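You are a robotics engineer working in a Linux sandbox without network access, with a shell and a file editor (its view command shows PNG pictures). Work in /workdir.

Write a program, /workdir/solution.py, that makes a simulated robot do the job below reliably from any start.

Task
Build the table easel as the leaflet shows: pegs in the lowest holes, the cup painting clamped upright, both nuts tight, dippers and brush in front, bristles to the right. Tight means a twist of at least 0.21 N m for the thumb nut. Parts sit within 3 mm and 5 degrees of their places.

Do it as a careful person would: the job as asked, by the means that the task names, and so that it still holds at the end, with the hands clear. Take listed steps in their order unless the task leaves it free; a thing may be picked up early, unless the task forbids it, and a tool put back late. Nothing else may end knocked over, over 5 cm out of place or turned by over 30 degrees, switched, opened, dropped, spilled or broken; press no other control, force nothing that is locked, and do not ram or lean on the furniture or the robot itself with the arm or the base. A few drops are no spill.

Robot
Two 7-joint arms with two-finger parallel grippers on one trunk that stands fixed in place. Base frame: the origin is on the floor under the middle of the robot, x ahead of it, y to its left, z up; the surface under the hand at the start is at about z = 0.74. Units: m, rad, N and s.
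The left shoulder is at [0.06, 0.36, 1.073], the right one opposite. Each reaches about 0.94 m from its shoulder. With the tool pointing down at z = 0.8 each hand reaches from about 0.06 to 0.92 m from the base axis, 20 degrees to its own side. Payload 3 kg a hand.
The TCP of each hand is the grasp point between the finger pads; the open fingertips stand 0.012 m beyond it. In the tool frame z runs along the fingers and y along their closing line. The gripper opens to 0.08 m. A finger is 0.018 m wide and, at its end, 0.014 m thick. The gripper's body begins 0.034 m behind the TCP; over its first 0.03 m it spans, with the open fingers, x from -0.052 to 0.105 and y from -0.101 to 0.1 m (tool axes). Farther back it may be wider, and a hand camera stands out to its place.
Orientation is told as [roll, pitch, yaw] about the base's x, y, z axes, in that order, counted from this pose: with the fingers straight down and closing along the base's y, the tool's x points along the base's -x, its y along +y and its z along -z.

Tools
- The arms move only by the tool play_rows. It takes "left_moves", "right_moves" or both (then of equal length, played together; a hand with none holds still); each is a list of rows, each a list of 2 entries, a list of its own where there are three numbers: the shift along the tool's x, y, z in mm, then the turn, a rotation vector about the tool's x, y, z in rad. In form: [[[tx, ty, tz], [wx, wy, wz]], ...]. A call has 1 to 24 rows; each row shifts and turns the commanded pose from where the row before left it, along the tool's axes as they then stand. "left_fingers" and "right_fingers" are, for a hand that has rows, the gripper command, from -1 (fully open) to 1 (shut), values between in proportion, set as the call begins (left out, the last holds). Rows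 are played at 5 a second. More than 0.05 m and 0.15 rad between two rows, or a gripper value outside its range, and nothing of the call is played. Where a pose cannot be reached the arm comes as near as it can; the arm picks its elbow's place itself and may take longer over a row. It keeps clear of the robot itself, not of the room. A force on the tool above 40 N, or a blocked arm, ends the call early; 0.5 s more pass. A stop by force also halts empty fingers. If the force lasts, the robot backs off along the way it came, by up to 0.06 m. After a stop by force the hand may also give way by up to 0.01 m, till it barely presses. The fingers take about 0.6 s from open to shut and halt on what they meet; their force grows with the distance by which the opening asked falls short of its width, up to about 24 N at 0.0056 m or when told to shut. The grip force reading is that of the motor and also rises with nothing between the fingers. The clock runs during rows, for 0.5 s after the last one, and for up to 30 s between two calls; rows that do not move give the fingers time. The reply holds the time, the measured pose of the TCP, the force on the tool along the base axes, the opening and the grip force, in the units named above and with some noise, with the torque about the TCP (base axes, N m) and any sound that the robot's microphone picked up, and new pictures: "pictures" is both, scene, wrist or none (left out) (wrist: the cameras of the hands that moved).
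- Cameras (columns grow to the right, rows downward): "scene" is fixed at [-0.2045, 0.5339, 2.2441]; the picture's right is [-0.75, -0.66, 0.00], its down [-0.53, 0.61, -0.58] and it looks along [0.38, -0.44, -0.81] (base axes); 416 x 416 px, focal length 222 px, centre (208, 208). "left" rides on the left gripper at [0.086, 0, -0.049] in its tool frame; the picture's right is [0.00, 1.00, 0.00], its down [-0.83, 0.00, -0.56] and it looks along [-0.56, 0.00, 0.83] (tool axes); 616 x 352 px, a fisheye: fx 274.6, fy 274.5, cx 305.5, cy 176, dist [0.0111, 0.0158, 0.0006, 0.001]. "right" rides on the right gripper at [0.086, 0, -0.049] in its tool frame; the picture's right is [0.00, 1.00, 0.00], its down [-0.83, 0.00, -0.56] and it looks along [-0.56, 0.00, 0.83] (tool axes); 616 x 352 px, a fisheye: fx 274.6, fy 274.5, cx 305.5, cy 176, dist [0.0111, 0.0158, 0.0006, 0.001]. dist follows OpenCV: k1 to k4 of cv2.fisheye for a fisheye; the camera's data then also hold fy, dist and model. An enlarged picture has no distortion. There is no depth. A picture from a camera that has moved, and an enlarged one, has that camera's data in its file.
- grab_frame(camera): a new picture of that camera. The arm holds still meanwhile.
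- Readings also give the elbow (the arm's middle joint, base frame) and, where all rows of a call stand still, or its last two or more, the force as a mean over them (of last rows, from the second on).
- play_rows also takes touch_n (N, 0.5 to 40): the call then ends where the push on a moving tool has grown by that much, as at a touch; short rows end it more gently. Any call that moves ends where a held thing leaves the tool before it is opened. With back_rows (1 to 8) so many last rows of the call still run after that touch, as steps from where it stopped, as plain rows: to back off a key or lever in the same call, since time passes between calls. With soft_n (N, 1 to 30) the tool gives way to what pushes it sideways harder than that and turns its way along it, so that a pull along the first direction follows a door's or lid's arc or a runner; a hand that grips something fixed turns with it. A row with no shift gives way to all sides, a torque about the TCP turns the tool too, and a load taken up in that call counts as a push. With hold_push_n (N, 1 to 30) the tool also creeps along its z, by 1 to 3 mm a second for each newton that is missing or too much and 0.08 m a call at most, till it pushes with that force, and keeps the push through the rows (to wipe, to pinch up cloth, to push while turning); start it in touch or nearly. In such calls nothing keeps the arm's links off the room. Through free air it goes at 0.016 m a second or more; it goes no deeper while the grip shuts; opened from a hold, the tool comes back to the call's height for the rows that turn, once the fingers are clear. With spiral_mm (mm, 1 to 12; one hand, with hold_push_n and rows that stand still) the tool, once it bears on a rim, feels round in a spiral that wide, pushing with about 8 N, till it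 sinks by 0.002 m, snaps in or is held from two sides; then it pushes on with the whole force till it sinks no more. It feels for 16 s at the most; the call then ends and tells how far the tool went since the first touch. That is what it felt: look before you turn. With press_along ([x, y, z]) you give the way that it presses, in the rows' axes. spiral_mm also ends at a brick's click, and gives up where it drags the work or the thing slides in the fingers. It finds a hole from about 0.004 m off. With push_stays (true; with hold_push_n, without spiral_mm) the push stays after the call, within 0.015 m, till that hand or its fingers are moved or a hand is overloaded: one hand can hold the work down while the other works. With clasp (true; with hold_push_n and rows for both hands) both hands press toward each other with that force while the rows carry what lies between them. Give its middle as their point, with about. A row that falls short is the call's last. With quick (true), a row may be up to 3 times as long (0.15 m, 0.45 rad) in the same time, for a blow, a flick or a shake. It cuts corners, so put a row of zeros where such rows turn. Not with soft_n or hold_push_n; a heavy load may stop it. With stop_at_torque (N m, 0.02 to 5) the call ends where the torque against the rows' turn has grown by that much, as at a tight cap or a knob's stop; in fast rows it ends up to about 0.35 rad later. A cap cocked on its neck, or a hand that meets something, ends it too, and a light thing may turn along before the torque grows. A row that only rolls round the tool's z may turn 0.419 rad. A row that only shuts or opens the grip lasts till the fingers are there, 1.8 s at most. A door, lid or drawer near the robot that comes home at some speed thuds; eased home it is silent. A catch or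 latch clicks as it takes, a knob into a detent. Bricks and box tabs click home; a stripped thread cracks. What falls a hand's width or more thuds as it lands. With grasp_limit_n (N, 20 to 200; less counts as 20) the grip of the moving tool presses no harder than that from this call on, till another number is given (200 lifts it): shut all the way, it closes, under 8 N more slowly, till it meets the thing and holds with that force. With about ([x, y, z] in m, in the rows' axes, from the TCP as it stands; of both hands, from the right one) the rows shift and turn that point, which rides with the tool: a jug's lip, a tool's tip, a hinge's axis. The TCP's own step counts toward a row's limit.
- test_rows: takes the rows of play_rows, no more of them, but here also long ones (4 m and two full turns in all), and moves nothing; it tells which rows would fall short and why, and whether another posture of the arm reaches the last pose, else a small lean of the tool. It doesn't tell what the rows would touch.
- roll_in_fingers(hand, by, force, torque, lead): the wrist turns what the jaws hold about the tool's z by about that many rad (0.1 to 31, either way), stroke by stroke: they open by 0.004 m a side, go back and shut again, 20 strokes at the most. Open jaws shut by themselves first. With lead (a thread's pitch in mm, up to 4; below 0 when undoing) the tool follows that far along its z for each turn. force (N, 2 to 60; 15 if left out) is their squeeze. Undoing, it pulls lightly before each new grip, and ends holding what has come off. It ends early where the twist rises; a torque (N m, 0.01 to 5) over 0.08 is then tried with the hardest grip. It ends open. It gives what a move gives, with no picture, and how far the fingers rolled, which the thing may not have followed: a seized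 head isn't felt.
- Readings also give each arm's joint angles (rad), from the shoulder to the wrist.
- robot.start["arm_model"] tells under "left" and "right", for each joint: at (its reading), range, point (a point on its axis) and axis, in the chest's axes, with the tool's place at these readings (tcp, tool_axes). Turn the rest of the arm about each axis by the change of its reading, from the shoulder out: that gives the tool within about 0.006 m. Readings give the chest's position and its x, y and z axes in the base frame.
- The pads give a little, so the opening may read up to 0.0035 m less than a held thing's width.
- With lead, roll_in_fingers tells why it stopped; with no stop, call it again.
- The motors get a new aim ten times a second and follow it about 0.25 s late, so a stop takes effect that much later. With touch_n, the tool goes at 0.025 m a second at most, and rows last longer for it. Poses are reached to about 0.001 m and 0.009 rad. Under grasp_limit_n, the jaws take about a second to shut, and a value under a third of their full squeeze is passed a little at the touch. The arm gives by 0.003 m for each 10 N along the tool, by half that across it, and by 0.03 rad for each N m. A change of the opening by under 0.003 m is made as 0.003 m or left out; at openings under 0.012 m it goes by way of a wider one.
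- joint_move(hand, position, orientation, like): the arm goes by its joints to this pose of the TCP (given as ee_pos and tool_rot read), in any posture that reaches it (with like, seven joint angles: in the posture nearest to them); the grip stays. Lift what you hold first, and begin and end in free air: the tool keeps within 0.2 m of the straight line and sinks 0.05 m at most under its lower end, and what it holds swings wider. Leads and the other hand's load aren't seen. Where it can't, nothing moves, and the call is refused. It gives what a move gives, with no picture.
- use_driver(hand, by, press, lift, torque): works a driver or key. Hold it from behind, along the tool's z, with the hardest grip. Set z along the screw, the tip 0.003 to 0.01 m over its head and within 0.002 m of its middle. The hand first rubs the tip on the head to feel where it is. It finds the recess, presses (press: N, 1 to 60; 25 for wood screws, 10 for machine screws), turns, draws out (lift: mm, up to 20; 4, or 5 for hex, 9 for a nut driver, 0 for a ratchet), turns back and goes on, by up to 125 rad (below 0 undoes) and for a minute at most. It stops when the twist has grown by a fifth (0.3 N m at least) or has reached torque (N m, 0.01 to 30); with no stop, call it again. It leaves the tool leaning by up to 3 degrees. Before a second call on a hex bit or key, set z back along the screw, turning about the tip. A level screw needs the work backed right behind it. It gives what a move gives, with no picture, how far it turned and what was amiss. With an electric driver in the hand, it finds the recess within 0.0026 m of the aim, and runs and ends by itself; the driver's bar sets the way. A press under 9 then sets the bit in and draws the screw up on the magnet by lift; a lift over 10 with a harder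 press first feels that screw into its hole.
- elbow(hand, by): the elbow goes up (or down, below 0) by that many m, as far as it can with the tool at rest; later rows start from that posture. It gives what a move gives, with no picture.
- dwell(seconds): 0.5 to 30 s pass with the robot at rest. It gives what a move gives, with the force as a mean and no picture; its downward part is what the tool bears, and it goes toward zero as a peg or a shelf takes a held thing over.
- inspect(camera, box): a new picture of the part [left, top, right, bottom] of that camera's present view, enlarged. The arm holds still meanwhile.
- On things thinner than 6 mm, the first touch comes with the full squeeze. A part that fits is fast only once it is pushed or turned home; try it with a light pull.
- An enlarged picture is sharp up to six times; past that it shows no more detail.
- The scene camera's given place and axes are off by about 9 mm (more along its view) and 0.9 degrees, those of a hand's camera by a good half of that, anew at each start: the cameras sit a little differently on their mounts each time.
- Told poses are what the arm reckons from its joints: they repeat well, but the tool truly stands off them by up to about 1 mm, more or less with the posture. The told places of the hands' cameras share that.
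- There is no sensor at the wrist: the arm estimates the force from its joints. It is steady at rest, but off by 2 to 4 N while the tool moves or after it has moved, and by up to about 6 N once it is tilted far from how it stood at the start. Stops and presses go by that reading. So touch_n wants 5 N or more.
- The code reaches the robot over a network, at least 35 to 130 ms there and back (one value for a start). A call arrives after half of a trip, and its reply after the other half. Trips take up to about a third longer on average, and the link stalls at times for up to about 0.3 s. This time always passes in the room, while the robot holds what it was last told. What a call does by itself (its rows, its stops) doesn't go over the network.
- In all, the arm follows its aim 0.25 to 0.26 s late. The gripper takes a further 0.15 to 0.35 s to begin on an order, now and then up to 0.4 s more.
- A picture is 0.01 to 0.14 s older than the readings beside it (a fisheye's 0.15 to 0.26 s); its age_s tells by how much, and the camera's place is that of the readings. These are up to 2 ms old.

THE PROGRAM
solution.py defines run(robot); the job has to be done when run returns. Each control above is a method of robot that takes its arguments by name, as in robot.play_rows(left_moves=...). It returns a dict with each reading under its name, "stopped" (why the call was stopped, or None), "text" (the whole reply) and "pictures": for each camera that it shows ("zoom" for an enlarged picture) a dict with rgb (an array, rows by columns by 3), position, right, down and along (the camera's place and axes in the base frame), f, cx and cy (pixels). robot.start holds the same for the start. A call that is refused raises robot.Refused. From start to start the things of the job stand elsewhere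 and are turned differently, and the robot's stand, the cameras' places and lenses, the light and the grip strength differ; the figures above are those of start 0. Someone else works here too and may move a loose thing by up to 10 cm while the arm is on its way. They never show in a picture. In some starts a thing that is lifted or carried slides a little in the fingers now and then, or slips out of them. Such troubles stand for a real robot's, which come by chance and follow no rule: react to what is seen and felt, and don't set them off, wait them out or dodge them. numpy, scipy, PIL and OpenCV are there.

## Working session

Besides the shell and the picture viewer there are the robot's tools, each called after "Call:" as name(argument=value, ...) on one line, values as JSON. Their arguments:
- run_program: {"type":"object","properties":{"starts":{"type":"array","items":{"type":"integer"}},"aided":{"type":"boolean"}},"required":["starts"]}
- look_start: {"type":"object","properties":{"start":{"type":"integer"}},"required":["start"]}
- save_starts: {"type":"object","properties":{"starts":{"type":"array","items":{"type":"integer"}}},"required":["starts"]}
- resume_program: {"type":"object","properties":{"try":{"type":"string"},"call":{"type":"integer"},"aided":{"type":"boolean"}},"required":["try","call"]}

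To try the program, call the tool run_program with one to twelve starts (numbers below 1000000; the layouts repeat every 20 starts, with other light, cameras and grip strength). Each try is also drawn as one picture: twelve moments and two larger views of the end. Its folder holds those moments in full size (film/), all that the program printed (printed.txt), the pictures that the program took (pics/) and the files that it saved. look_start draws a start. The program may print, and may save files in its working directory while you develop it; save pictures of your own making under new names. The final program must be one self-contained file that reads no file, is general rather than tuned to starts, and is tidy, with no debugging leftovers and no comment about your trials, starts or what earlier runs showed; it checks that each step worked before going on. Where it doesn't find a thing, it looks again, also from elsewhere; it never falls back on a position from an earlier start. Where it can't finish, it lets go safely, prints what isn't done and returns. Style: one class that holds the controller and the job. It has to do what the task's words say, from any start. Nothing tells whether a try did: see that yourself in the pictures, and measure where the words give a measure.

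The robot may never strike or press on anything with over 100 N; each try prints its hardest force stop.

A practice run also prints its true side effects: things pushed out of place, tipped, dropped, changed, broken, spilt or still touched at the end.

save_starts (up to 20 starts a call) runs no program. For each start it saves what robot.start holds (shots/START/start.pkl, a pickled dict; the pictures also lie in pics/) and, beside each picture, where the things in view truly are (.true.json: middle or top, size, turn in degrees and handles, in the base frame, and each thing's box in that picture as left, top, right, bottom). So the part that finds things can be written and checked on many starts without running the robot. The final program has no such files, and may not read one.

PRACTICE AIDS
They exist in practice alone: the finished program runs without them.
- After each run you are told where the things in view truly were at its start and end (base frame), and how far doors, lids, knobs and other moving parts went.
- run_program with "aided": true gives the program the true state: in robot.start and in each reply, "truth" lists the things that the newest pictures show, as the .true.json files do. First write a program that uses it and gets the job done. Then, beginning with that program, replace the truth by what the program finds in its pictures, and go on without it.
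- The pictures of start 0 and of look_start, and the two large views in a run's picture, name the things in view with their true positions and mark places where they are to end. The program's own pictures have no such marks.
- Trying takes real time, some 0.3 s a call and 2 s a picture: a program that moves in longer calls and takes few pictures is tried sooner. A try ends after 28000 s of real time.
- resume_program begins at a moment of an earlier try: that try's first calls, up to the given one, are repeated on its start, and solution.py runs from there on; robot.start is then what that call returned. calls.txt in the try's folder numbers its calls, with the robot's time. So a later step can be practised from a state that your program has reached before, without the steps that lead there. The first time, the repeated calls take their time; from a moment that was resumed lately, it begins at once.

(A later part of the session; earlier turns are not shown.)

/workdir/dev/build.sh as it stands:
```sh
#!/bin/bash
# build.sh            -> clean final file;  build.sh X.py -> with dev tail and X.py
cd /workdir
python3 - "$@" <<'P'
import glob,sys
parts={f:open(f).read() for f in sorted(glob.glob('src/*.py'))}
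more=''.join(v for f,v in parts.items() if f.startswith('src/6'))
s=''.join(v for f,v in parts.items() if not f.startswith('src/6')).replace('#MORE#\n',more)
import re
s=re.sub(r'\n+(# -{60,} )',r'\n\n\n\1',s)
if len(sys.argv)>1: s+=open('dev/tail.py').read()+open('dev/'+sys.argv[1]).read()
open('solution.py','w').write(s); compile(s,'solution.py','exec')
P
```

```bash
cd /workdir; cat src/35_arm.py src/37_kinds.py
```

```text
# ---------------------------------------------------------------- the arm and its room

HANDS = ('left', 'right')
OTHER = {'left': 'right', 'right': 'left'}
DOWN = spin(Y, 180)
OPEN = 80.0
HAND_BLOCKS = np.array([box(-23, 23, -103, 103, -60, -34), box(-32, 32, -103, 103, -106, -60),
                        box(-52, -20, -18, 18, -83, -45), box(72, 108, -14, 14, -84, -47),
                        box(20, 85, -6, 6, -100, -66), box(-46, 46, -46, 46, -170, -105),
                        box(-75, 0, 0, 88, -146, -106)])
WRIST_BLOCKS = np.array([box(-48, 145, -58, 58, -95, 50)])
FOREARM_BLOCKS = np.array([box(-65, 65, -65, 65, 0, 440)])


def finger_blocks(opening):
    return np.array([box(-half, half, side * opening / 2, side * (opening / 2 + thick), z0, z1) for side in (1, -1)
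                     for half, thick, z0, z1 in ((9, 15, -8, 12), (10.5, 21, -20, -8), (10.5, 27, -34, -20))])


def frames(origins, x_axes, z_axes):
    poses = np.tile(np.eye(4), (len(origins), 1, 1))
    poses[:, :3] = np.stack([x_axes, np.cross(z_axes, x_axes), z_axes, origins], 2)
    return poses


def posture(arm, positions, directions):
    """How the arm stands, elbow up, with the tool at these positions and pointing in these directions."""
    flange = positions - 207 * directions
    side = unit(np.cross(Z, flange - arm.shoulder))
    back = unit(np.cross(side, directions))
    wrist = flange + 88 * back
    span = np.linalg.norm(wrist - arm.shoulder, axis=1, keepdims=True)
    out = (wrist - arm.shoulder) / span
    ahead = (span ** 2 + 327 ** 2 - 393 ** 2) / (2 * span)
    elbow = arm.shoulder + ahead * out + np.sqrt(np.maximum(327 ** 2 - ahead ** 2, 0)) * np.cross(out, side)
    forearm = unit(wrist - elbow)
    bend = np.degrees(np.arctan2(-(forearm * back).sum(1), (forearm * directions).sum(1))) - 12
    return Record(side=side, back=back, span=span[:, 0], bend=bend, lean=np.abs((directions * side).sum(1)),
                  wrist=frames(flange, back, directions), forearm=frames(wrist, unit(np.cross(side, forearm)), -forearm))


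def twist(arm, tools):
    """The last joint's angle in degrees, counted from the middle of its range."""
    back = posture(arm, tools[:, :3, 3], tools[:, :3, 2]).back
    turn = np.arctan2((back * tools[:, :3, 1]).sum(1), (back * tools[:, :3, 0]).sum(1))
    return wrapped(np.degrees(turn) - arm.middle)


def strain(arm, tools):
    """How awkward tool poses are for the arm: 0 at ease, 1 at the limit."""
    stance = posture(arm, tools[:, :3, 3], tools[:, :3, 2])
    return np.max([(stance.span - 660) / 48, (330 - stance.span) / 60, (10 - stance.bend) / 30,
                   (stance.bend - 120) / 30, (stance.lean - 0.3) / 0.45, (np.abs(twist(arm, tools)) - 125) / 30,
                   (0.6 + tools[:, 2, 2]) / 0.4, np.zeros(len(tools))], 0)


def sweep(arm, start, end, step):
    """Tool poses after start up to end, along a straight line and round the free side of the last joint."""
    turns = twist(arm, np.array([start, end])) + arm.middle
    swing = abs(turns[1] - turns[0]) + angle(start[:3, 2], end[:3, 2])
    count = int(max(np.linalg.norm(end[:3, 3] - start[:3, 3]) / step, swing / 7)) + 1
    share = np.linspace(0, 1, count + 1)[1:, None]
    positions = start[:3, 3] + share * (end - start)[:3, 3]
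    directions = unit(start[:3, 2] + share * (end - start)[:3, 2])
    back, turn = posture(arm, positions, directions).back, np.radians(turns[0] + share * (turns[1] - turns[0]))
    return frames(positions, back * np.cos(turn) - np.cross(directions, back) * np.sin(turn), directions)


def rows_through(start, poses, step):
    """Rows for play_rows that lead from start through the poses in steps of at most `step` mm."""
    rows = []
    for end in poses:
        turn = as_six(inverse(start) @ end)[3:]
        count = int(max(np.linalg.norm((end - start)[:3, 3]) / step, np.linalg.norm(turn) / 0.145)) + 1
        stride = start[:3, :3].T @ (end - start)[:3, 3] / count
        rows += [[Rotation.from_rotvec(-turn * k / count).apply(stride).tolist(), (turn / count).tolist()]
                 for k in range(count)]
        start = end
    return rows


def solids(poses, blocks, margin=0.0):
    """Blocks placed at poses: for each its centre, its three axes and its half sizes."""
    poses = np.reshape(poses, (-1, 1, 4, 4))
    placed = np.empty((len(poses), len(blocks), 5, 3))
    placed[:, :, 1:4] = poses[..., :3, :3].swapaxes(-1, -2)
    placed[:, :, 0] = np.einsum('pbij,bi->pbj', placed[:, :, 1:4], blocks.mean(1)) + poses[..., :3, 3]
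    placed[:, :, 4] = (blocks[:, 1] - blocks[:, 0]) / 2 + margin
    return placed


def arm_solids(arm, tools, margin=0.0):
    stance = posture(arm, tools[:, :3, 3], tools[:, :3, 2])
    return np.hstack([solids(tools, HAND_BLOCKS, margin), solids(stance.wrist, WRIST_BLOCKS, margin),
                      solids(stance.forearm, FOREARM_BLOCKS, margin)])


def clearance(moving, fixed, plenty=40.0):
    """For each set of moving solids, the least gap to the fixed ones (negative where they overlap)."""
    def half_extent(items, axes):
        return np.einsum('nai,ni->na', np.abs(axes @ items[:, 1:4].swapaxes(1, 2)), items[:, 4])

    flat = moving.reshape(-1, 5, 3)
    apart = np.abs(flat[:, None, 0] - fixed[:, 0]) - half_extent(flat, np.eye(3))[:, None] - half_extent(fixed, np.eye(3))
    i, j = np.nonzero(apart.max(2) < plenty)
    a, b = flat[i], fixed[j]
    axes = np.hstack([a[:, 1:4], b[:, 1:4], unit(np.cross(a[:, 1:4, None], b[:, None, 1:4]) + 1e-6).reshape(-1, 9, 3)])
    gaps = np.abs(np.einsum('nai,ni->na', axes, b[:, 0] - a[:, 0])) - half_extent(a, axes) - half_extent(b, axes)
    least = np.full(len(flat), plenty)
    np.minimum.at(least, i, gaps.max(1))
    return least.reshape(moving.shape[:2]).min(1)


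# ---------------------------------------------------------------- how each part is handled

def grips(points, width, yaws, pitches, depth=0.0, gap=8.0, cost=0.0, rolls=(0,)):
    """Tool poses in a part's axes. The first of the points and of the pitches is liked best;
    depth is how far beyond the TCP the point lies, gap the play of each open finger."""
    return [Record(pose=shift(*point) @ spin(Z, yaw) @ spin(X, roll) @ spin(Y, -pitch) @ DOWN @ shift(z=-depth),
                   width=width, gap=gap, depth=depth,
                   cost=cost + abs(pitch - pitches[0]) / 10 + abs(roll - rolls[0]) / 10
                   + np.linalg.norm(np.subtract(point, points[0])) / 20)
            for point, yaw, pitch, roll in itertools.product(points, yaws, pitches, rolls)]


def bar_grips(width, height, gap=8.0):
    return grips([(0, y, height) for y in (0, 15, -15, 30, -30)], width, (90, -90), (0, 10, -10, 20, -20), gap=gap)


def turns(axis, step):
    return [spin(axis, degrees) for degrees in range(0, 360, step)]


def kind(model, holds, alike=(np.eye(4),), draw=20 * Z, leans=(0,)):
    """alike: turns that leave the part the same; draw: its way out of where it lies;
    leans: by how many degrees the fingers may be askew when they take it."""
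    return Record(model=model, grips=holds, alike=np.array(alike), draw=draw, leans=leans)


KINDS = {
    'foot': kind(FOOT, grips([(-30, 0, 21)], 47, (0, 180), (0, 10, -10, 20, -20), gap=7)
                 + grips([(19.5, 40, 17), (19.5, -40, 17)], 63, (90, -90), (0, 10, -10, 20, -20), gap=6, cost=3)),
    'upright': kind(UPRIGHT, grips([(0, 0, 200)], 24, (0,), (45, 40, 50, 35, 55)), turns(Z, 180), 40 * Z),
    'peg': kind(PEG, grips([(-15, 0, 0)], 14, (0,), (28, 24, 32, 20), depth=6, gap=6), turns(X, 10), -25 * X),
    'ledge': kind(LEDGE, bar_grips(54, 16), draw=30 * Z),
    'painting': kind(PAINTING, grips([(0, y, 123) for y in (0, 15, -15, 30, -30)], 4, (90, -90),
                                     (0, 10, -10, 20, -20), depth=5), draw=35 * Z, leans=(0, 5, -5, 10, -10, 15, -15)),
    'clamp': kind(CLAMP, bar_grips(49, 15)),
    'rail': kind(RAIL, bar_grips(24, 14.5), turns(Z, 180)),
    'washer': kind(WASHER, grips([(0, 0, 1.5)], 22, (0,), (10, 0, 20, 30), depth=8, gap=6), turns(Z, 15)),
    'nut': kind(NUT, grips([(0, 0, 11)], 28, (0,), (0,), depth=5, gap=6), turns(Z, 15)),
    'dipper': kind(DIPPER, grips([(0, 0, 24)], 36, (0,), (15, 10, 20, 25, 30, 0), depth=4, gap=5), turns(Z, 15)),
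    'brush': kind(BRUSH, grips([(0, y, 0) for y in (-5, 10, -20)], 9, (90, -90), (0,), depth=5, gap=7,
                               rolls=(0, 15, -15, 20, -20, 25, -25, 30, -30))),
}


def step(name, on, seat, entry, holder=None, loose=None):
    """on: the parts that carry it; seat: its place on them; entry: from there to where it first meets them;
    holder: its place in a holder of the tray; loose: roughly where on the tray to search for it."""
    return Record(name=name, kind=KINDS[name.split()[-1]], on=on, seat=shift(*seat), entry=entry,
                  holder=holder, loose=loose)


UPRIGHTS = ('right upright', 'left upright')
LEAFLET = [
    step('foot', (), (0, 0, 0), 0 * Z),
    step('right upright', ('foot',), (35, -100, 4), 26 * Z, holder=(-10, 560, 4)),
    step('left upright', ('foot',), (35, 100, 4), 26 * Z, holder=(-10, 660, 4)),
    step('right peg', ('right upright',), (-8, 0, 45), -18 * X, holder=(-85, 100, 16.5)),
    step('left peg', ('left upright',), (-8, 0, 45), -18 * X, holder=(-85, 40, 16.5)),
    step('ledge', UPRIGHTS, (-11, 0, 52), 191 * Z, loose=(-220, 590)),
    step('painting', ('ledge',), (-6, 0, 14), 8 * Z, holder=(0, 0, 0)),
    step('clamp', UPRIGHTS, (-8.5, 0, 190), 53 * Z, loose=(-150, 590)),
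    step('rail', UPRIGHTS, (0, 0, 215), 28 * Z, loose=(-100, 590)),
    step('right washer', ('right upright',), (0, 0, 227), 16 * Z, holder=(-85, -30, 10)),
    step('left washer', ('left upright',), (0, 0, 227), 16 * Z, holder=(-85, -90, 10)),
    step('right nut', ('right upright',), (0, 0, 230), 13 * Z, loose=(-170, 70)),
    step('left nut', ('left upright',), (0, 0, 230), 13 * Z, loose=(-170, 70)),
    step('right dipper', ('foot',), (-30, -40, 6), 12 * Z, loose=(-170, -60)),
    step('left dipper', ('foot',), (-30, 40, 6), 12 * Z, loose=(-170, -60)),
    step('brush', ('foot',), (-67, 0, 38.5), 5 * Z, holder=(-250, 10, 16.5)),
]
ROOM_BLOCKS = np.array([box(-420, 600, -700, 1300, -60, -11), box(60, 600, 100, 1000, -11, 130),
                        box(100, 600, 350, 1000, 0, 330)])
```

```bash
cd /workdir; cat src/50_builder.py src/60_plan.py
```

```text
# ---------------------------------------------------------------- the job

MAT_HEIGHT = 752.0
HOVER = 55.0
CAMERA_DOUBT = spread(0.6, 0.2)
STILL = [[0, 0, 0], [0, 0, 0]]


class EaselBuilder:
    """Finds the kit with the hand cameras and builds the easel in the leaflet's order.
    Whatever goes wrong in a step is raised as RuntimeError, and the step is tried afresh."""

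    def __init__(self, robot):
        self.robot = robot
        self.readings = dict(robot.start)
        self.arms = {hand: self.describe_arm(hand) for hand in HANDS}
        self.parts = {item.name: Record(**vars(item), pose=None, base=None, done=False) for item in LEAFLET}
        self.tray = None

    def describe_arm(self, hand):
        model, picture = self.readings['arm_model'][hand], self.readings['pictures'][hand]
        sense = -np.sign(np.dot(model['axis'][6], model['tool_axes'][2]))
        shoulder = 1000 * np.add(model['point'][1], self.readings['chest position'])
        return Record(shoulder=shoulder, middle=sense * np.degrees(np.mean(model['range'][6])),
                      lens=inverse(self.told(hand)) @ self.told_camera(picture), picture=picture,
                      park=frame(shoulder + (380, 0.25 * shoulder[1], 30)) @ DOWN,
                      lens_error=np.eye(4), tilt=np.eye(3), held=None, grip=None)

    # ------------------------------------------------------------ readings and plain moves

    def call(self, control, **arguments):
        try:
            reply = getattr(self.robot, control)(**arguments)
        except self.robot.Refused as refusal:
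            raise RuntimeError(f'{control} was refused: {refusal}') from refusal
        self.readings.update(reply)
        return reply

    def told(self, hand):
        turn = Rotation.from_euler('xyz', self.readings[f'{hand}_tool_rot']).as_matrix()
        return frame(1000 * np.array(self.readings[f'{hand}_ee_pos']), turn) @ DOWN

    @staticmethod
    def told_camera(picture):
        axes = Rotation.from_matrix(np.c_[picture['right'], picture['down'], picture['along']])
        return frame(1000 * np.array(picture['position']), axes.as_matrix())

    def tool(self, hand):
        told = self.told(hand)
        return frame(told[:3, 3], self.arms[hand].tilt @ told[:3, :3])

    def opening(self, hand):
        return 1000 * self.readings[f'{hand}_width']

    def rows_to(self, hand, poses, stride):
        tilt = self.arms[hand].tilt
        return rows_through(self.told(hand), [frame(pose[:3, 3], tilt.T @ pose[:3, :3]) for pose in poses], stride)

    def play(self, hand, rows, **options):
        """Plays rows; tells why they were stopped, or None."""
        for first in range(0, len(rows), 24):
            stopped = self.call('play_rows', **{f'{hand}_moves': rows[first:first + 24]}, **options)['stopped']
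            if stopped:
                return stopped
        return None

    def move(self, hand, poses, stride=45.0, **options):
        """A move on which nothing should be met."""
        stopped = self.play(hand, self.rows_to(hand, poses, stride) + [STILL] * 2, **options)
        if stopped or np.linalg.norm((self.tool(hand) - poses[-1])[:3, 3]) > 6:
            raise RuntimeError(f'the {hand} hand did not get there ({stopped or "it fell short"})')

    def set_fingers(self, hand, opening):
        self.play(hand, [STILL], **{f'{hand}_fingers': float(np.clip(1 - 2 * opening / OPEN, -1, 1))})

    # ------------------------------------------------------------ where things are

    def base_pose(self, base):
        return np.eye(4) if base is None else self.tool(base) if base in HANDS else self.place(base)

    def place(self, name):
        return self.base_pose(self.parts[name].base) @ self.parts[name].pose

    def set_place(self, name, pose, base):
        """base: the hand or the part that it moves with, or None."""
        self.parts[name].base, self.parts[name].pose = base, inverse(self.base_pose(base)) @ pose

    def bodies(self, without=()):
        """Pose and blocks of the tray and of every part whose place is known."""
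        known = [(self.place(name), part.kind.model.blocks) for name, part in self.parts.items()
                 if part.pose is not None and name not in without]
        return known + ([] if self.tray is None else [(self.tray, TRAY.blocks)])

    def obstacles(self, without=(), arm_of=None):
        room = (shift(900, -300, MAT_HEIGHT) if self.tray is None else self.tray, ROOM_BLOCKS)
        found = [solids(*body)[0] for body in [room, *self.bodies(without)]]
        if arm_of:
            tool = self.tool(arm_of)[None]
            found += [arm_solids(self.arms[arm_of], tool, 20)[0], solids(tool, finger_blocks(self.opening(arm_of)), 10)[0]]
        return np.vstack(found)

    # ------------------------------------------------------------ finding a way

    def free_room(self, hand, tools, fixed):
        """The least gap of the arm, its fingers and its load at each of the tool poses."""
        arm = self.arms[hand]
        moving = [arm_solids(arm, tools), solids(tools, finger_blocks(self.opening(hand) if arm.held else OPEN))]
        if arm.held:
            part = self.parts[arm.held]
            moving.append(solids(tools @ part.pose, part.kind.model.blocks))
        return clearance(np.hstack(moving), fixed)

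    def ways(self, hand, goal):
        """Chains of poses from the tool to the goal, the shortest first."""
        start, shoulder = self.tool(hand), self.arms[hand].shoulder

        def raised(pose, height, pull):
            return moved(pose, max(height - pose[2, 3], 0) * Z + pull * unit((shoulder - pose[:3, 3]) * (1, 1, 0)))

        chains = [[start, goal]]
        for height, first, second in itertools.product(range(820, 1400, 60), (0, 70, 160), (0, 70, 160)):
            chains.append([start, raised(start, height, first), raised(goal, height, second), goal])
        for height, pull in itertools.product(range(880, 1400, 120), (0, 70, 160)):
            chains.append([start, raised(start, height, pull), raised(self.arms[hand].park, height, 0),
                           raised(goal, height, pull), goal])
        return sorted(chains, key=lambda chain: np.linalg.norm(np.diff(np.array(chain)[:, :3, 3], axis=0), axis=1).sum())

    def route(self, hand, goal):
        arm = self.arms[hand]
        fixed = self.obstacles([arm.held], OTHER[hand])
        ends = np.array([self.tool(hand), goal])
        end_room, most_strain = self.free_room(hand, ends, fixed), max(1.05, strain(arm, ends).max() + 0.05)
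        for wanted, chain in itertools.product((25, 10), self.ways(hand, goal)):
            legs = [leg for leg in zip(chain, chain[1:]) if not np.allclose(*leg)] or [(chain[0], goal)]
            tools = np.vstack([sweep(arm, *leg, 15) for leg in legs])
            if strain(arm, tools).max() > most_strain:
                continue
            from_ends = np.linalg.norm(tools[:, None, :3, 3] - ends[:, :3, 3], axis=2)
            needed = np.minimum(wanted, (end_room - 1 + from_ends * wanted / 120).min(1))
            if (self.free_room(hand, tools, fixed) >= needed).all():
                return list(np.vstack([sweep(arm, *leg, 35 if arm.held else 45) for leg in legs]))
        return None

    def travel(self, hand, goal, **options):
        """Goes to a pose through free air; the other hand makes way if it has to."""
        other = OTHER[hand]
        near = self.free_room(hand, goal[None], arm_solids(self.arms[other], self.tool(other)[None], 20)[0])[0] < 10
        poses = None if near and not self.arms[other].held else self.route(hand, goal)
        if poses is None and not self.arms[other].held and not self.parked(other):
            self.move(other, self.route(other, self.arms[other].park) or [self.tool(other)], 50)
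            poses = self.route(hand, goal)
        if poses is None:
            raise RuntimeError(f'no free way for the {hand} hand')
        self.move(hand, poses, 49, **options)

    def parked(self, hand):
        return np.linalg.norm((self.tool(hand) - self.arms[hand].park)[:3, 3]) < 20

    # ------------------------------------------------------------ looking

    def view_of(self, hand, picture):
        arm, tool = self.arms[hand], self.tool(hand)
        mount = inverse(self.told(hand)) @ self.told_camera(picture)
        image = cv2.GaussianBlur(np.sqrt(np.asarray(picture['rgb'], np.float32) / 255), (0, 0), 0.7)
        return Record(image=image, camera=tool @ mount @ arm.lens_error, f=picture['f'], dist=picture.get('dist'),
                      centre=np.array([picture['cx'], picture['cy']]) - 0.5, grain=0.015,
                      hand=(tool, finger_blocks(self.opening(hand)) + [[-2], [2]]),
                      other=(self.tool(OTHER[hand]), np.vstack([HAND_BLOCKS, finger_blocks(self.opening(OTHER[hand]))])))

    def snap(self, hand, points=None):
        """A picture; given points, one that is enlarged round them."""
        if points is not None:
            whole = self.view_of(hand, self.arms[hand].picture)
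            lens = self.tool(hand) @ self.arms[hand].lens @ self.arms[hand].lens_error
            pixels, size = project(whole, carry(inverse(lens), points)), np.array(whole.image.shape[1::-1])
            low, high = np.clip([pixels.min(0), pixels.max(0)], 0, size)
            half = np.minimum(np.maximum((high - low) / 2 + 8, 50), size / 2)
            if half.max() < 220:
                middle = np.clip((low + high) / 2, half, size - half)
                reply = self.call('inspect', camera=hand, box=[int(edge) for edge in (*(middle - half), *(middle + half))])
                return self.view_of(hand, reply['pictures']['zoom'])
        return self.view_of(hand, self.call('grab_frame', camera=hand)['pictures'][hand])

    def viewpoints(self, hand, points, distances, elevations, without=(), room=20):
        """Reachable, free tool poses whose camera is aimed at the points, and the share of them that each sees."""
        arm, middle = self.arms[hand], points.mean(0)
        tools = np.array([frame(middle) @ spin(Z, yaw) @ spin(Y, elevation) @ frame(turn=np.c_[Y, Z, X])
                          @ shift(z=-distance) @ inverse(arm.lens)
                          for yaw, elevation, distance in itertools.product(range(0, 360, 15), elevations, distances)])
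        tools = tools[strain(arm, tools) < 0.8]
        tools = tools[self.free_room(hand, tools, self.obstacles([arm.held], self.busy(OTHER[hand]))) >= room]
        screens = self.bodies(without)
        if self.busy(OTHER[hand]):
            screens.append((self.tool(OTHER[hand]), np.vstack([HAND_BLOCKS, finger_blocks(self.opening(OTHER[hand]))])))
        eyes = np.repeat((tools @ arm.lens)[:, :3, 3], len(points), 0)
        targets = np.tile(points, (len(tools), 1))
        blocked = np.any([hidden(carry(inverse(pose), targets), carry(inverse(pose), eyes), blocks)
                          for pose, blocks in screens], 0)
        return tools, 1 - blocked.reshape(len(tools), len(points)).mean(1)

    def busy(self, hand):
        return hand if self.arms[hand].held else None

    def look(self, hand, points, distances=(260, 330), elevations=(45, 60, 75), without=(), unlike=()):
        """Goes where the camera sees the points well, from another side than the views in `unlike`."""
        arm = self.arms[hand]
        tools, seen = self.viewpoints(hand, points, distances, elevations, without)
        if not len(tools):
            raise RuntimeError(f'the {hand} camera finds no place to look from')
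        rays = unit(points.mean(0) - (tools @ arm.lens)[:, :3, 3])
        cost = (10 * (1 - seen) + strain(arm, tools) + np.abs(twist(arm, tools) - twist(arm, self.tool(hand)[None])) / 120
                + np.linalg.norm((tools - self.tool(hand))[:, :3, 3], axis=1) / 400
                + np.linalg.norm(points.mean(0) - (tools @ arm.lens)[:, :3, 3], axis=1) / 100)
        for view in unlike:
            cost += 6 * (rays @ unit(points.mean(0) - view.camera[:3, 3])) ** 2
        self.travel(hand, tools[np.argmin(cost)], **{f'{hand}_fingers': -1})
        return self.snap(hand, points)

    def extent(self, name, margin=0.0):
        return carry(self.place(name), corners(self.parts[name].kind.model.bounds + [[-margin], [margin]]))

    def observe(self, doubts, views):
        """Corrects the places of the parts in `doubts` (name: spread) from the views, allowing each view
        a small error of its own. Gives each part's best score."""
        names = list(doubts)
        places = [self.place(name) for name in names]
        information = np.diag(1 / np.hstack([*doubts.values(), *[CAMERA_DOUBT] * len(views)]) ** 2)
        evidence, scores = np.zeros(len(information)), dict.fromkeys(names, 0.0)
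        for (i, name), (j, view) in itertools.product(enumerate(names), enumerate(views, len(names))):
            found = fit(self.parts[name].kind.model, places[i], [view], np.hypot(doubts[name], spread(1.2, 0.4)),
                        [view.other, *self.bodies([name])])
            scores[name] = max(scores[name], found.score)
            if found.score < 0.5:
                continue
            camera = inverse(places[i]) @ view.camera
            depth = np.r_[0.004 * camera[:3, 3], 0, 0, 0]
            weight = np.linalg.inv(9 * np.linalg.inv(found.information) + np.outer(depth, depth))
            link = np.zeros((6, len(information)))
            link[:, 6 * i:6 * i + 6], link[:, 6 * j:6 * j + 6] = np.eye(6), adjoint(camera)
            information += link.T @ weight @ link
            evidence += link.T @ weight @ as_six(inverse(places[i]) @ found.pose)
        for name, place, change in zip(names, places, np.linalg.solve(information, evidence).reshape(-1, 6)):
            self.set_place(name, place @ nudge(change), self.parts[name].base)
        return scores

    def detect(self, model, rests, yaws, view, centre, reach, doubt, cover=()):
        """The best fit of a model anywhere within reach of centre."""
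        guesses = [guess for rest in rests for guess in search(model, rest, yaws, view, centre, reach)]
        return sorted((fit(model, guess, [view], doubt, cover) for guess in guesses), key=lambda found: -found.score)

    # ------------------------------------------------------------ getting to know the place

    def calibrate(self, hand):
        """Finds how the camera sits on the hand, and the hand's tilt, from views of the foot."""
        arm, sights = self.arms[hand], []
        tools, _ = self.viewpoints(hand, self.extent('foot'), (290,), (35, 50, 65, 80), ['foot'], room=40)
        chosen = [int(np.argmin(np.linalg.norm(tools - self.tool(hand), axis=(1, 2))))]
        while len(chosen) < 6:
            apart = np.linalg.norm(tools[:, None, :3, :3] - tools[chosen, :3, :3], axis=(2, 3))
            chosen.append(int(np.argmax(apart.min(1))))
        tools = tools[chosen]
        order = np.argsort(twist(arm, tools) * np.sign(arm.middle))
        for tool in tools[order[::-1]]:
            self.travel(hand, tool)
            view = self.snap(hand, self.extent('foot', 15))
            found = fit(FOOT, self.place('foot'), [view], spread(10, 1.5), [view.other])
            if found.score > 0.62:
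                sights.append((self.told(hand), inverse(view.camera) @ found.pose))
        if len(sights) < 5:
            raise RuntimeError(f'the {hand} camera did not see the foot often enough')
        rough = shift(*self.place('foot')[:2, 3], MAT_HEIGHT) @ spin(Z, heading(self.place('foot')))
        usual = np.r_[spread(6, 0.8), spread((30, 30, 1.5), (0.05, 0.05, 5)), np.full(3, 0.007)]

        def misfit(errors):
            tilt = Rotation.from_rotvec(errors[12:]).as_matrix()
            return np.hstack([as_six(inverse(rough @ nudge(errors[6:12])) @ frame(told[:3, 3], tilt @ told[:3, :3])
                                     @ arm.lens @ nudge(errors[:6]) @ sight) / spread(0.3, 0.08)
                              for told, sight in sights] + [errors / usual])

        solution = least_squares(misfit, np.zeros(15), x_scale=usual, loss='soft_l1', f_scale=2)
        if np.abs(solution.fun[:-15]).max() > 8:
            raise RuntimeError(f'the views of the {hand} camera disagree')
        arm.lens_error, arm.tilt = nudge(solution.x[:6]), Rotation.from_rotvec(solution.x[12:]).as_matrix()
        self.set_place('foot', rough @ nudge(solution.x[6:12]), None)
        return solution

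    def find_tray(self, views):
        best = max((found for view in views for found in
                    self.detect(TRAY, [shift(z=MAT_HEIGHT)], range(-15, 16), view, np.array([870.0, -280, 0]),
                                (130, 220), spread(8, 1.5))), key=lambda found: found.score)
        if best.score < 0.55:
            raise RuntimeError('the mat was not found')
        self.tray = shift(*best.pose[:2, 3], MAT_HEIGHT) @ spin(Z, heading(best.pose))
        for name, part in self.parts.items():
            if part.holder:
                self.set_place(name, self.tray @ shift(*part.holder), None)

    def find_loose(self, name, view, centre, reach):
        part = self.parts[name]
        yaws = range(0, 360 // len(part.kind.alike), 3) if len(part.kind.alike) < 3 else [0]
        model, others = part.kind.model, self.bodies([name])
        fixed = np.vstack([solids(*body)[0] for body in others[:-1]])
        doubt = spread((5, 5, 3), (8, 3, 2)) if len(yaws) > 1 else spread((2, 2, 1.5), 1)
        finds = self.detect(model, [shift(z=MAT_HEIGHT)], yaws, view, centre, reach, doubt, [view.other])
        if len(part.kind.alike) == 1:
            finds.append(fit(model, finds[0].pose @ spin(Z, 180), [view], doubt, [view.other]))
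        finds = [found for found in finds if found.score > 0.5 and clearance(solids(found.pose, model.blocks), fixed)[0] > -9]
        if not finds:
            raise RuntimeError(f'the {name} was not found')
        best = max(finds, key=lambda found: found.score)
        self.set_place(name, best.pose, None)
        return best

    def survey(self):
        first = {hand: self.view_of(hand, self.readings['pictures'][hand]) for hand in HANDS}
        self.find_tray([first['right']])
        self.find_loose('foot', first['left'], carry(self.tray, (-150, 280, 0)), (200, 260))
        for hand in ('right', 'left'):
            self.calibrate(hand)
        view = self.look('right', carry(self.tray, corners(box(-285, 35, -130, 150, 0, 0))), (380,), (55, 65), self.parts)
        self.find_tray([view])
        view = self.snap('right', carry(self.tray, corners(box(-230, -110, -130, 150, 0, 30))))
        for name in ('right nut', 'left nut', 'right dipper', 'left dipper'):
            self.find_loose(name, view, carry(self.tray, (*self.parts[name].loose, 0)), 110)
        view = self.look('left', carry(self.tray, corners(box(-360, -40, 430, 800, 0, 0))), (380,), (65, 75), self.parts)
        for name in ('ledge', 'clamp', 'rail'):
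            self.find_loose(name, view, carry(self.tray, (*self.parts[name].loose, 0)), 160)
#MORE#


def run(robot):
    EaselBuilder(robot).run()

    # ------------------------------------------------------------ choosing a grip

    def effort(self, hand, runs, opening, fixed):
        """The cost of each run of tool poses: infinite where it is out of reach or has no room."""
        arm, length = self.arms[hand], runs.shape[1]
        worst = strain(arm, runs.reshape(-1, 4, 4)).reshape(-1, length).max(1)
        cost, reached = np.full(len(runs), np.inf), worst <= 1
        if reached.any():
            tools = runs[reached].reshape(-1, 4, 4)
            room = np.minimum(clearance(arm_solids(arm, tools), fixed, 14),
                              5 * clearance(solids(tools, finger_blocks(opening)), fixed, 3)).reshape(-1, length).min(1)
            cost[reached] = np.where(room > 2, 6 * worst[reached] ** 2 + (14 - room) ** 2 / 12, np.inf)
        return cost

    def taking(self, hand, name, grip, place, fixed):
        """The cost of taking a part with a grip, and the tool's pose for it."""
        sort = self.parts[name].kind
        askew = np.array([shift(z=grip.depth) @ spin(X, lean) @ shift(z=-grip.depth) for lean in sort.leans])
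        tools = ((place @ sort.alike @ grip.pose)[:, None] @ askew).reshape(-1, 4, 4)
        runs = np.stack([tools, tools @ shift(z=-25), tools @ shift(z=-HOVER), moved(tools, self.way_out(name, place))], 1)
        cost = self.effort(hand, runs, grip.width + 2 * grip.gap, fixed) + np.tile(np.abs(sort.leans) / 2, len(sort.alike))
        cost += np.abs(twist(self.arms[hand], tools) + self.arms[hand].middle) / 200
        return cost.min(), tools[np.argmin(cost)]

    def giving(self, hand, name, grip, goal, entry, fixed):
        """The cost of setting a part at its goal with a grip, and which of its like turns is best for that."""
        alike = self.parts[name].kind.alike
        tools, away = goal @ alike @ grip.pose, goal[:3, :3] @ (entry + 25 * unit(entry))
        runs = np.stack([moved(tools, share * away) for share in (0, 0.25, 0.5, 1)], 1)
        cost = self.effort(hand, runs, grip.width + 2 * grip.gap, fixed)
        cost += np.abs(twist(self.arms[hand], tools) + self.arms[hand].middle) / 200
        return cost.min(), alike[np.argmin(cost)]

    def way_out(self, name, place):
        return place[:3, :3] @ self.parts[name].kind.draw

    def plan(self, name, place, goal, entry):
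        """The best hand and grip to take a part from a place to a goal, or None."""
        sort, fixed = self.parts[name].kind, self.obstacles([name])
        best = Record(cost=np.inf)
        for hand, grip in itertools.product(HANDS, sorted(sort.grips, key=lambda grip: grip.cost)):
            if grip.cost < best.cost:
                cost, tool = self.taking(hand, name, grip, place, fixed)
                if grip.cost + cost < best.cost:
                    more, turn = self.giving(hand, name, grip, goal, entry, fixed)
                    if grip.cost + cost + more < best.cost:
                        best = Record(cost=grip.cost + cost + more, hand=hand, grip=grip, tool=tool, turn=turn)
        return best if best.cost < np.inf else None

    def seat(self, name):
        """Where a part belongs, from where the parts that carry it now are."""
        part = self.parts[name]
        if len(part.on) == 1:
            return self.place(part.on[0]) @ part.seat
        feet, tops = (np.array([carry(self.place(post), height * Z) for post in part.on]) for height in (0, 215))
        up = unit(tops.mean(0) - feet.mean(0))
        return frames([feet.mean(0)], [unit(np.cross(tops[1] - tops[0], up))], [up])[0] @ part.seat
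```

```bash
cd /workdir; cat dev/tail.py dev/v.py dev/fake.py dev/off.py dev/x.py; ls runs/010_start16 shots shots/0 start0 start0/pics pics; cat runs/010_start16/calls.txt | tail -8
```

```text
# ======================================================== development only
import pickle, os, glob, traceback
np.set_printoptions(precision=2, suppress=True, linewidth=200)
DEV = Record(calls=0, n=0, t0=time.time(), quiet=False)
def show(T): return f"{T[:3,3]} {Rotation.from_matrix(T[:3,:3]).as_euler('xyz',degrees=True)}"
def log(*a): print(f'[{DEV.calls}]', *a)
class Proxy:
    def __init__(s, robot): s.r = robot; s.start = robot.start; s.Refused = robot.Refused
    def __getattr__(s, k):
        def f(**kw):
            r = getattr(s.r, k)(**kw); DEV.calls += 1
            for l in r['text'].split('\n'):
                if l and not l.startswith(('left_','right_','time_s','chest','left joints','right joints','taken','every row')) and 'times; it has' not in l: log('   >>', k, l[:300])
            if r.get('stopped'): log('   STOP', r['stopped'][:200])
            return r
        return f
_snap = EaselBuilder.snap
def snap(self, hand, points=None):
    v = _snap(self, hand, points); v.n = DEV.n; DEV.n += 1
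    d = dict(vars(v)); d['image'] = (v.image * 255).round().astype(np.uint8); d['fits'] = []; d['call'] = DEV.calls
    v.dump = d; pickle.dump(d, open(f'v{v.n:03d}.pkl', 'wb'))
    return v
EaselBuilder.snap = snap
_fit = fit
def fit(model, guess, views, doubt, cover=(), search=True):
    r = _fit(model, guess, views, doubt, cover, search)
    name = [k for k, m in globals().items() if m is model][0]
    for v in views:
        if hasattr(v, 'dump'):
            v.dump['fits'].append(dict(name=name, guess=guess, pose=r.pose, score=r.score, doubt=doubt, cover=list(cover), count=r.count))
            pickle.dump(v.dump, open(f'v{v.n:03d}.pkl', 'wb'))
            if not DEV.quiet: log(f'   fit v{v.n} {name} score {r.score:.2f} n {r.count} change', as_six(inverse(guess) @ r.pose) * [1, 1, 1, 57.3, 57.3, 57.3])
    return r
def wrap(name, before=None, after=None):
    f = getattr(EaselBuilder, name, None)
    if f is None: return
    def g(self, *a, **k):
        if before: before(self, *a, **k)
        r = f(self, *a, **k)
        if after: after(self, r, *a, **k)
        return r
    setattr(EaselBuilder, name, g)
def save(self, tag):
    d = {k: v for k, v in vars(self).items() if k != 'robot'}
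    pickle.dump((d, DEV.calls, DEV.n), open(f'state_{DEV.calls:04d}.pkl', 'wb'))
    log(f'=== STATE {tag} robot time {self.readings["time_s"]} real {time.time() - DEV.t0:.0f}')
def restore(robot, runid, call):
    self = EaselBuilder.__new__(EaselBuilder)
    d, DEV.calls, DEV.n = pickle.load(open(glob.glob(f'/workdir/runs/{runid}*/state_{call:04d}.pkl')[0], 'rb'))
    vars(self).update(d); self.robot = Proxy(robot); self.readings.update(robot.start)
    for item in LEAFLET: vars(self.parts[item.name]).update(vars(item))
    return self
def quiet(v): DEV.quiet = v
wrap('detect', lambda s, *a, **k: quiet(True), lambda s, r, *a, **k: (quiet(False), log('   detect', np.array([f.score for f in r[:6]]))))
wrap('calibrate', None, lambda s, r, h: log('calib', h, r.x[:3], r.x[3:6] * 1000, 'tilt', r.x[12:] * 1000, 'foot', show(s.place('foot')), 'res', np.abs(r.fun[:-15]).reshape(-1, 6).max(0)))
wrap('find_loose', None, lambda s, r, n, *a, **k: log('found', n, show(s.place(n))))
wrap('find_tray', None, lambda s, r, *a: log('tray', show(s.tray)))
wrap('observe', None, lambda s, r, d, v: [log('   obs', n, show(s.place(n))) for n in d])
"""python3 dev/v.py RUN 'idx list' cols cell [nofit|crop|name]  -> /tmp/a.png with the fits drawn"""
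import sys
exec(open('/workdir/dev/off.py').read())
def lv(run,i):
    d=pickle.load(open(glob.glob(f'/workdir/runs/{run}*/v{i:03d}.pkl')[0],'rb'));v=Record(**d)
    v.image=d['image'].astype(np.float32)/255;v.rgb=(v.image**2*255);return v
def drawv(v,fits,k=2,crop=False):
    im=cv2.resize(np.ascontiguousarray((v.image[...,::-1]**1.5*255).astype(np.uint8)),None,fx=k,fy=k,interpolation=cv2.INTER_CUBIC);A=[]
    for f in fits:
        u,n,_=outline(globals()[f['name']],f['pose'],v,f.get('cover',()))
        if not len(u): continue
        s,o=edge_profile(v,u,n,5);s=widened(s,o,.8)[0][:,10];A.append(u)
        for a,b in zip(u,s): cv2.circle(im,tuple(np.round((a+.5)*k-.5).astype(int)),1,(0,255,0) if b>.4 else (0,0,255),-1)
    if crop and A:
        A=np.vstack(A)*k;lo=np.maximum(A.min(0)-40,0).astype(int);hi=(A.max(0)+40).astype(int);im=im[lo[1]:hi[1],lo[0]:hi[0]]
    return np.ascontiguousarray(im)
if __name__=='__main__' and len(sys.argv)>2:
    a=sys.argv;idx=list(eval(a[2]));mode=a[5] if len(a)>5 else ''
    ims=[]
    for i in idx:
        v=lv(a[1],i);F=[] if mode=='nofit' else v.fits
        if len(F)>6: F=[f for f in F if f['score']>.55]
        ims.append(drawv(v,F,2,mode=='crop'))
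    sheet(ims,int(a[3]) if len(a)>3 else 3,int(a[4]) if len(a)>4 else 616,labels=[f'v{i}' for i in idx])
import subprocess,pickle,json,glob
subprocess.run('cp /workdir/solution.py /tmp/sol_keep.py; /workdir/dev/build.sh; cp /workdir/solution.py /tmp/sol_clean.py; cp /tmp/sol_keep.py /workdir/solution.py',shell=True)
exec(compile(open('/tmp/sol_clean.py').read(),'/tmp/sol_clean.py','exec'))
np.set_printoptions(precision=2,suppress=True,linewidth=220)
def show(T): return f"{T[:3,3]} {Rotation.from_matrix(T[:3,:3]).as_euler('xyz',degrees=True)}"
def truth(s):
    out={}
    for h in('scene','left','right'):
        for t in json.load(open(f'/workdir/shots/{s}/pics/000_{h}.true.json'))['things']: out[(t['name'],tuple(t['centre']))]=t
    return list(out.values())
def fake(s):
    b=EaselBuilder(Record(start=pickle.load(open(f'/workdir/shots/{s}/start.pkl','rb'))));tr=truth(s)
    g=lambda n:[t for t in tr if t['name']==n]
    P=lambda t:shift(t['centre'][0]*1000,t['centre'][1]*1000,752)@spin(Z,t['yaw']+90)
    p=g('small cup painting')[0];u=g('easel upright')[0];b.tray=P(p)
    for n,part in b.parts.items():
        if part.holder: b.set_place(n,b.tray@shift(*part.holder),None)
    for n,k in(('foot','easel foot'),('ledge','dark easel ledge'),('clamp','easel clamp bar'),('rail','easel head rail')): b.set_place(n,P(g(k)[0]),None)
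    for n,k in(('nut','thumb nut'),('dipper','small steel dipper')):
        for side,t in zip(('right','left'),sorted(g(k),key=lambda t:-t['centre'][1])): b.set_place(f'{side} {n}',P(t),None)
    return b
def dry(b,easel,verbose=False):
    keep={n:(p.pose,p.base) for n,p in b.parts.items()};out={}
    for n,p in b.parts.items():
        goal=easel if n=='foot' else b.seat(n)
        pl=b.plan(n,b.place(n),goal,p.entry if n!='foot' else 10*Z)
        out[n]=pl;b.set_place(n,goal,None)
        if verbose and pl: print(n,pl.hand,'%.1f'%pl.cost,show(pl.tool@DOWN),'|',show(goal@pl.turn@pl.grip.pose@DOWN))
    for n,p in b.parts.items(): p.pose,p.base=keep[n]
    return out
NAMES=['body1','body2','blackbox','camera','stalk','link7','bump','wrist','forearm']+['fing']*6
def why(b,hand,name,tools,opening):
    arm=b.arms[hand];best=[]
    mv=np.hstack([arm_solids(arm,tools),solids(tools,finger_blocks(opening))])
    obs={n:solids(b.place(n),p.kind.model.blocks)[0] for n,p in b.parts.items() if n!=name and p.pose is not None}
    obs['tray']=solids(b.tray,TRAY.blocks)[0];obs['room']=solids(b.tray,ROOM_BLOCKS)[0]
    for k in range(mv.shape[1]):
        for n,o in obs.items():
            c=clearance(mv[:,k:k+1],o).min()
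            if c<(3 if k>8 else 10): best.append((round(c,1),NAMES[k],n))
    return f"strain {strain(arm,tools).max():.2f} "+str([(float(a),x,y) for a,x,y in sorted(best)[:4]])
def upto(b,easel,name):
    for n,p in b.parts.items():
        if n==name: break
        b.set_place(n,easel if n=='foot' else b.seat(n),None)
"""offline helpers on top of the source parts"""
import glob,pickle,sys,json
for f in sorted(glob.glob('/workdir/src/[123]*.py')): exec(compile(open(f).read(),f,'exec'))
sys.path.insert(0,'/workdir/dev')
from sheet import sheet
np.set_printoptions(precision=2,suppress=True,linewidth=200)
K6=np.array([1,1,1,1000,1000,1000])
def mkview(p,fix=np.eye(4)):
    told=frame(np.array(p['position'])*1000,Rotation.from_matrix(np.c_[p['right'],p['down'],p['along']]).as_matrix())
    tool=frame(p['tcp']*1000,p['R']);w=p['width']*500
    im=cv2.GaussianBlur(np.sqrt(p['rgb'].astype(np.float32)/255),(0,0),.7)
    return Record(image=im,rgb=p['rgb'],told=told,camera=told@fix,f=p['f'],centre=np.array([p['cx'],p['cy']])-.5,dist=p.get('dist'),tool=tool,grain=0.015,raw=p,
        hand=(tool,np.array([box(-16,16,s*(w-6),s*(w+32),-40,18) for s in(-1,1)])))
def loadv(run,i,fix=np.eye(4)):
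    return mkview(pickle.load(open(glob.glob(f'/workdir/runs/{run}*/p{i:03d}_*.pkl')[0],'rb')),fix)
def draw(v,items,k=2,crop=False,cover=()):
    im=cv2.resize(np.ascontiguousarray(((v.rgb[...,::-1]/255)**.75*255).astype(np.uint8)),None,fx=k,fy=k,interpolation=cv2.INTER_CUBIC);A=[]
    for m,T in items:
        u,n,_=outline(m,T,v,cover)
        if not len(u): continue
        s,o=edge_profile(v,u,n,5);s=widened(s,o,.8)[0][:,10];A.append(u)
        for a,b in zip(u,s): cv2.circle(im,tuple(np.round((a+.5)*k-.5).astype(int)),1,(0,255,0) if b>.4 else (0,0,255),-1)
    if crop and A:
        A=np.vstack(A)*k;lo=np.maximum(A.min(0)-40,0).astype(int);hi=(A.max(0)+40).astype(int);im=im[lo[1]:hi[1],lo[0]:hi[0]]
    return np.ascontiguousarray(im)
def show(T): return f"{T[:3,3]} {Rotation.from_matrix(T[:3,:3]).as_euler('xyz',degrees=True)}"
def shot(s,h):
    st=pickle.load(open(f'/workdir/shots/{s}/start.pkl','rb'));p=dict(st['pictures'][h])
    p['tcp']=np.array(st[h+'_ee_pos']);p['R']=Rotation.from_euler('xyz',st[h+'_tool_rot']).as_matrix()@np.diag([-1.,1,-1]);p['width']=.08
    return mkview(p)
def truth(s):
    out={}
    for h in('scene','left','right'):
        for t in json.load(open(f'/workdir/shots/{s}/pics/000_{h}.true.json'))['things']: out[(t['name'],tuple(t['centre']))]=t
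    return list(out.values())
def ori(p,yaw=0,pitch=0,roll=0): return frame(p)@spin(Z,yaw)@spin(X,roll)@spin(Y,-pitch)@DOWN
def run(robot):
    b = EaselBuilder(Proxy(robot))
    b.survey(); save(b, 'survey')
    b.travel('left', ori((450,330,1000),-90,56))
    for yaw in (0,45,90,135,180):
        b.travel('right', ori((500,-50,930),yaw))
        b.snap('left', carry(b.tool('right'), corners(box(-110,110,-110,110,-300,15))))
    b.travel('left', ori((470,250,900),-90,70))
    for yaw in (0,90,180):
        b.travel('right', ori((500,-60,1080),yaw,0,0)); 
        b.move('right',[frame(b.tool('right')[:3,3])@spin(X,35)@frame(turn=b.tool('right')[:3,:3])])
        b.snap('left', carry(b.tool('right'), corners(box(-110,110,-110,110,-300,15))))
    b.travel('left', b.arms['left'].park)
    save(b,'pics')
pics:

runs/010_start16:
calls.txt
film
film.png
pics
printed.txt
solution.py
state_0033.pkl
v000.pkl
v001.pkl
v002.pkl
v003.pkl
v004.pkl
v005.pkl
v006.pkl
v007.pkl
v008.pkl
v009.pkl
v010.pkl
v011.pkl
v012.pkl
v013.pkl
v014.pkl

shots:
0
1
10
11
12
13
14
15
16
17
18
19
2
3
4
5
6
7
8
9

shots/0:
pics
start.pkl

start0:
pics

start0/pics:
000_left.json
000_left.png
000_right.json
000_right.png
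000_scene.json
000_scene.png
28 63.8 s inspect
29 66.2 s play_rows
30 66.2 s inspect
31 68.9 s inspect
32 72.6 s play_rows
33 72.7 s inspect
34 80.6 s play_rows
35 82.3 s play_rows
```

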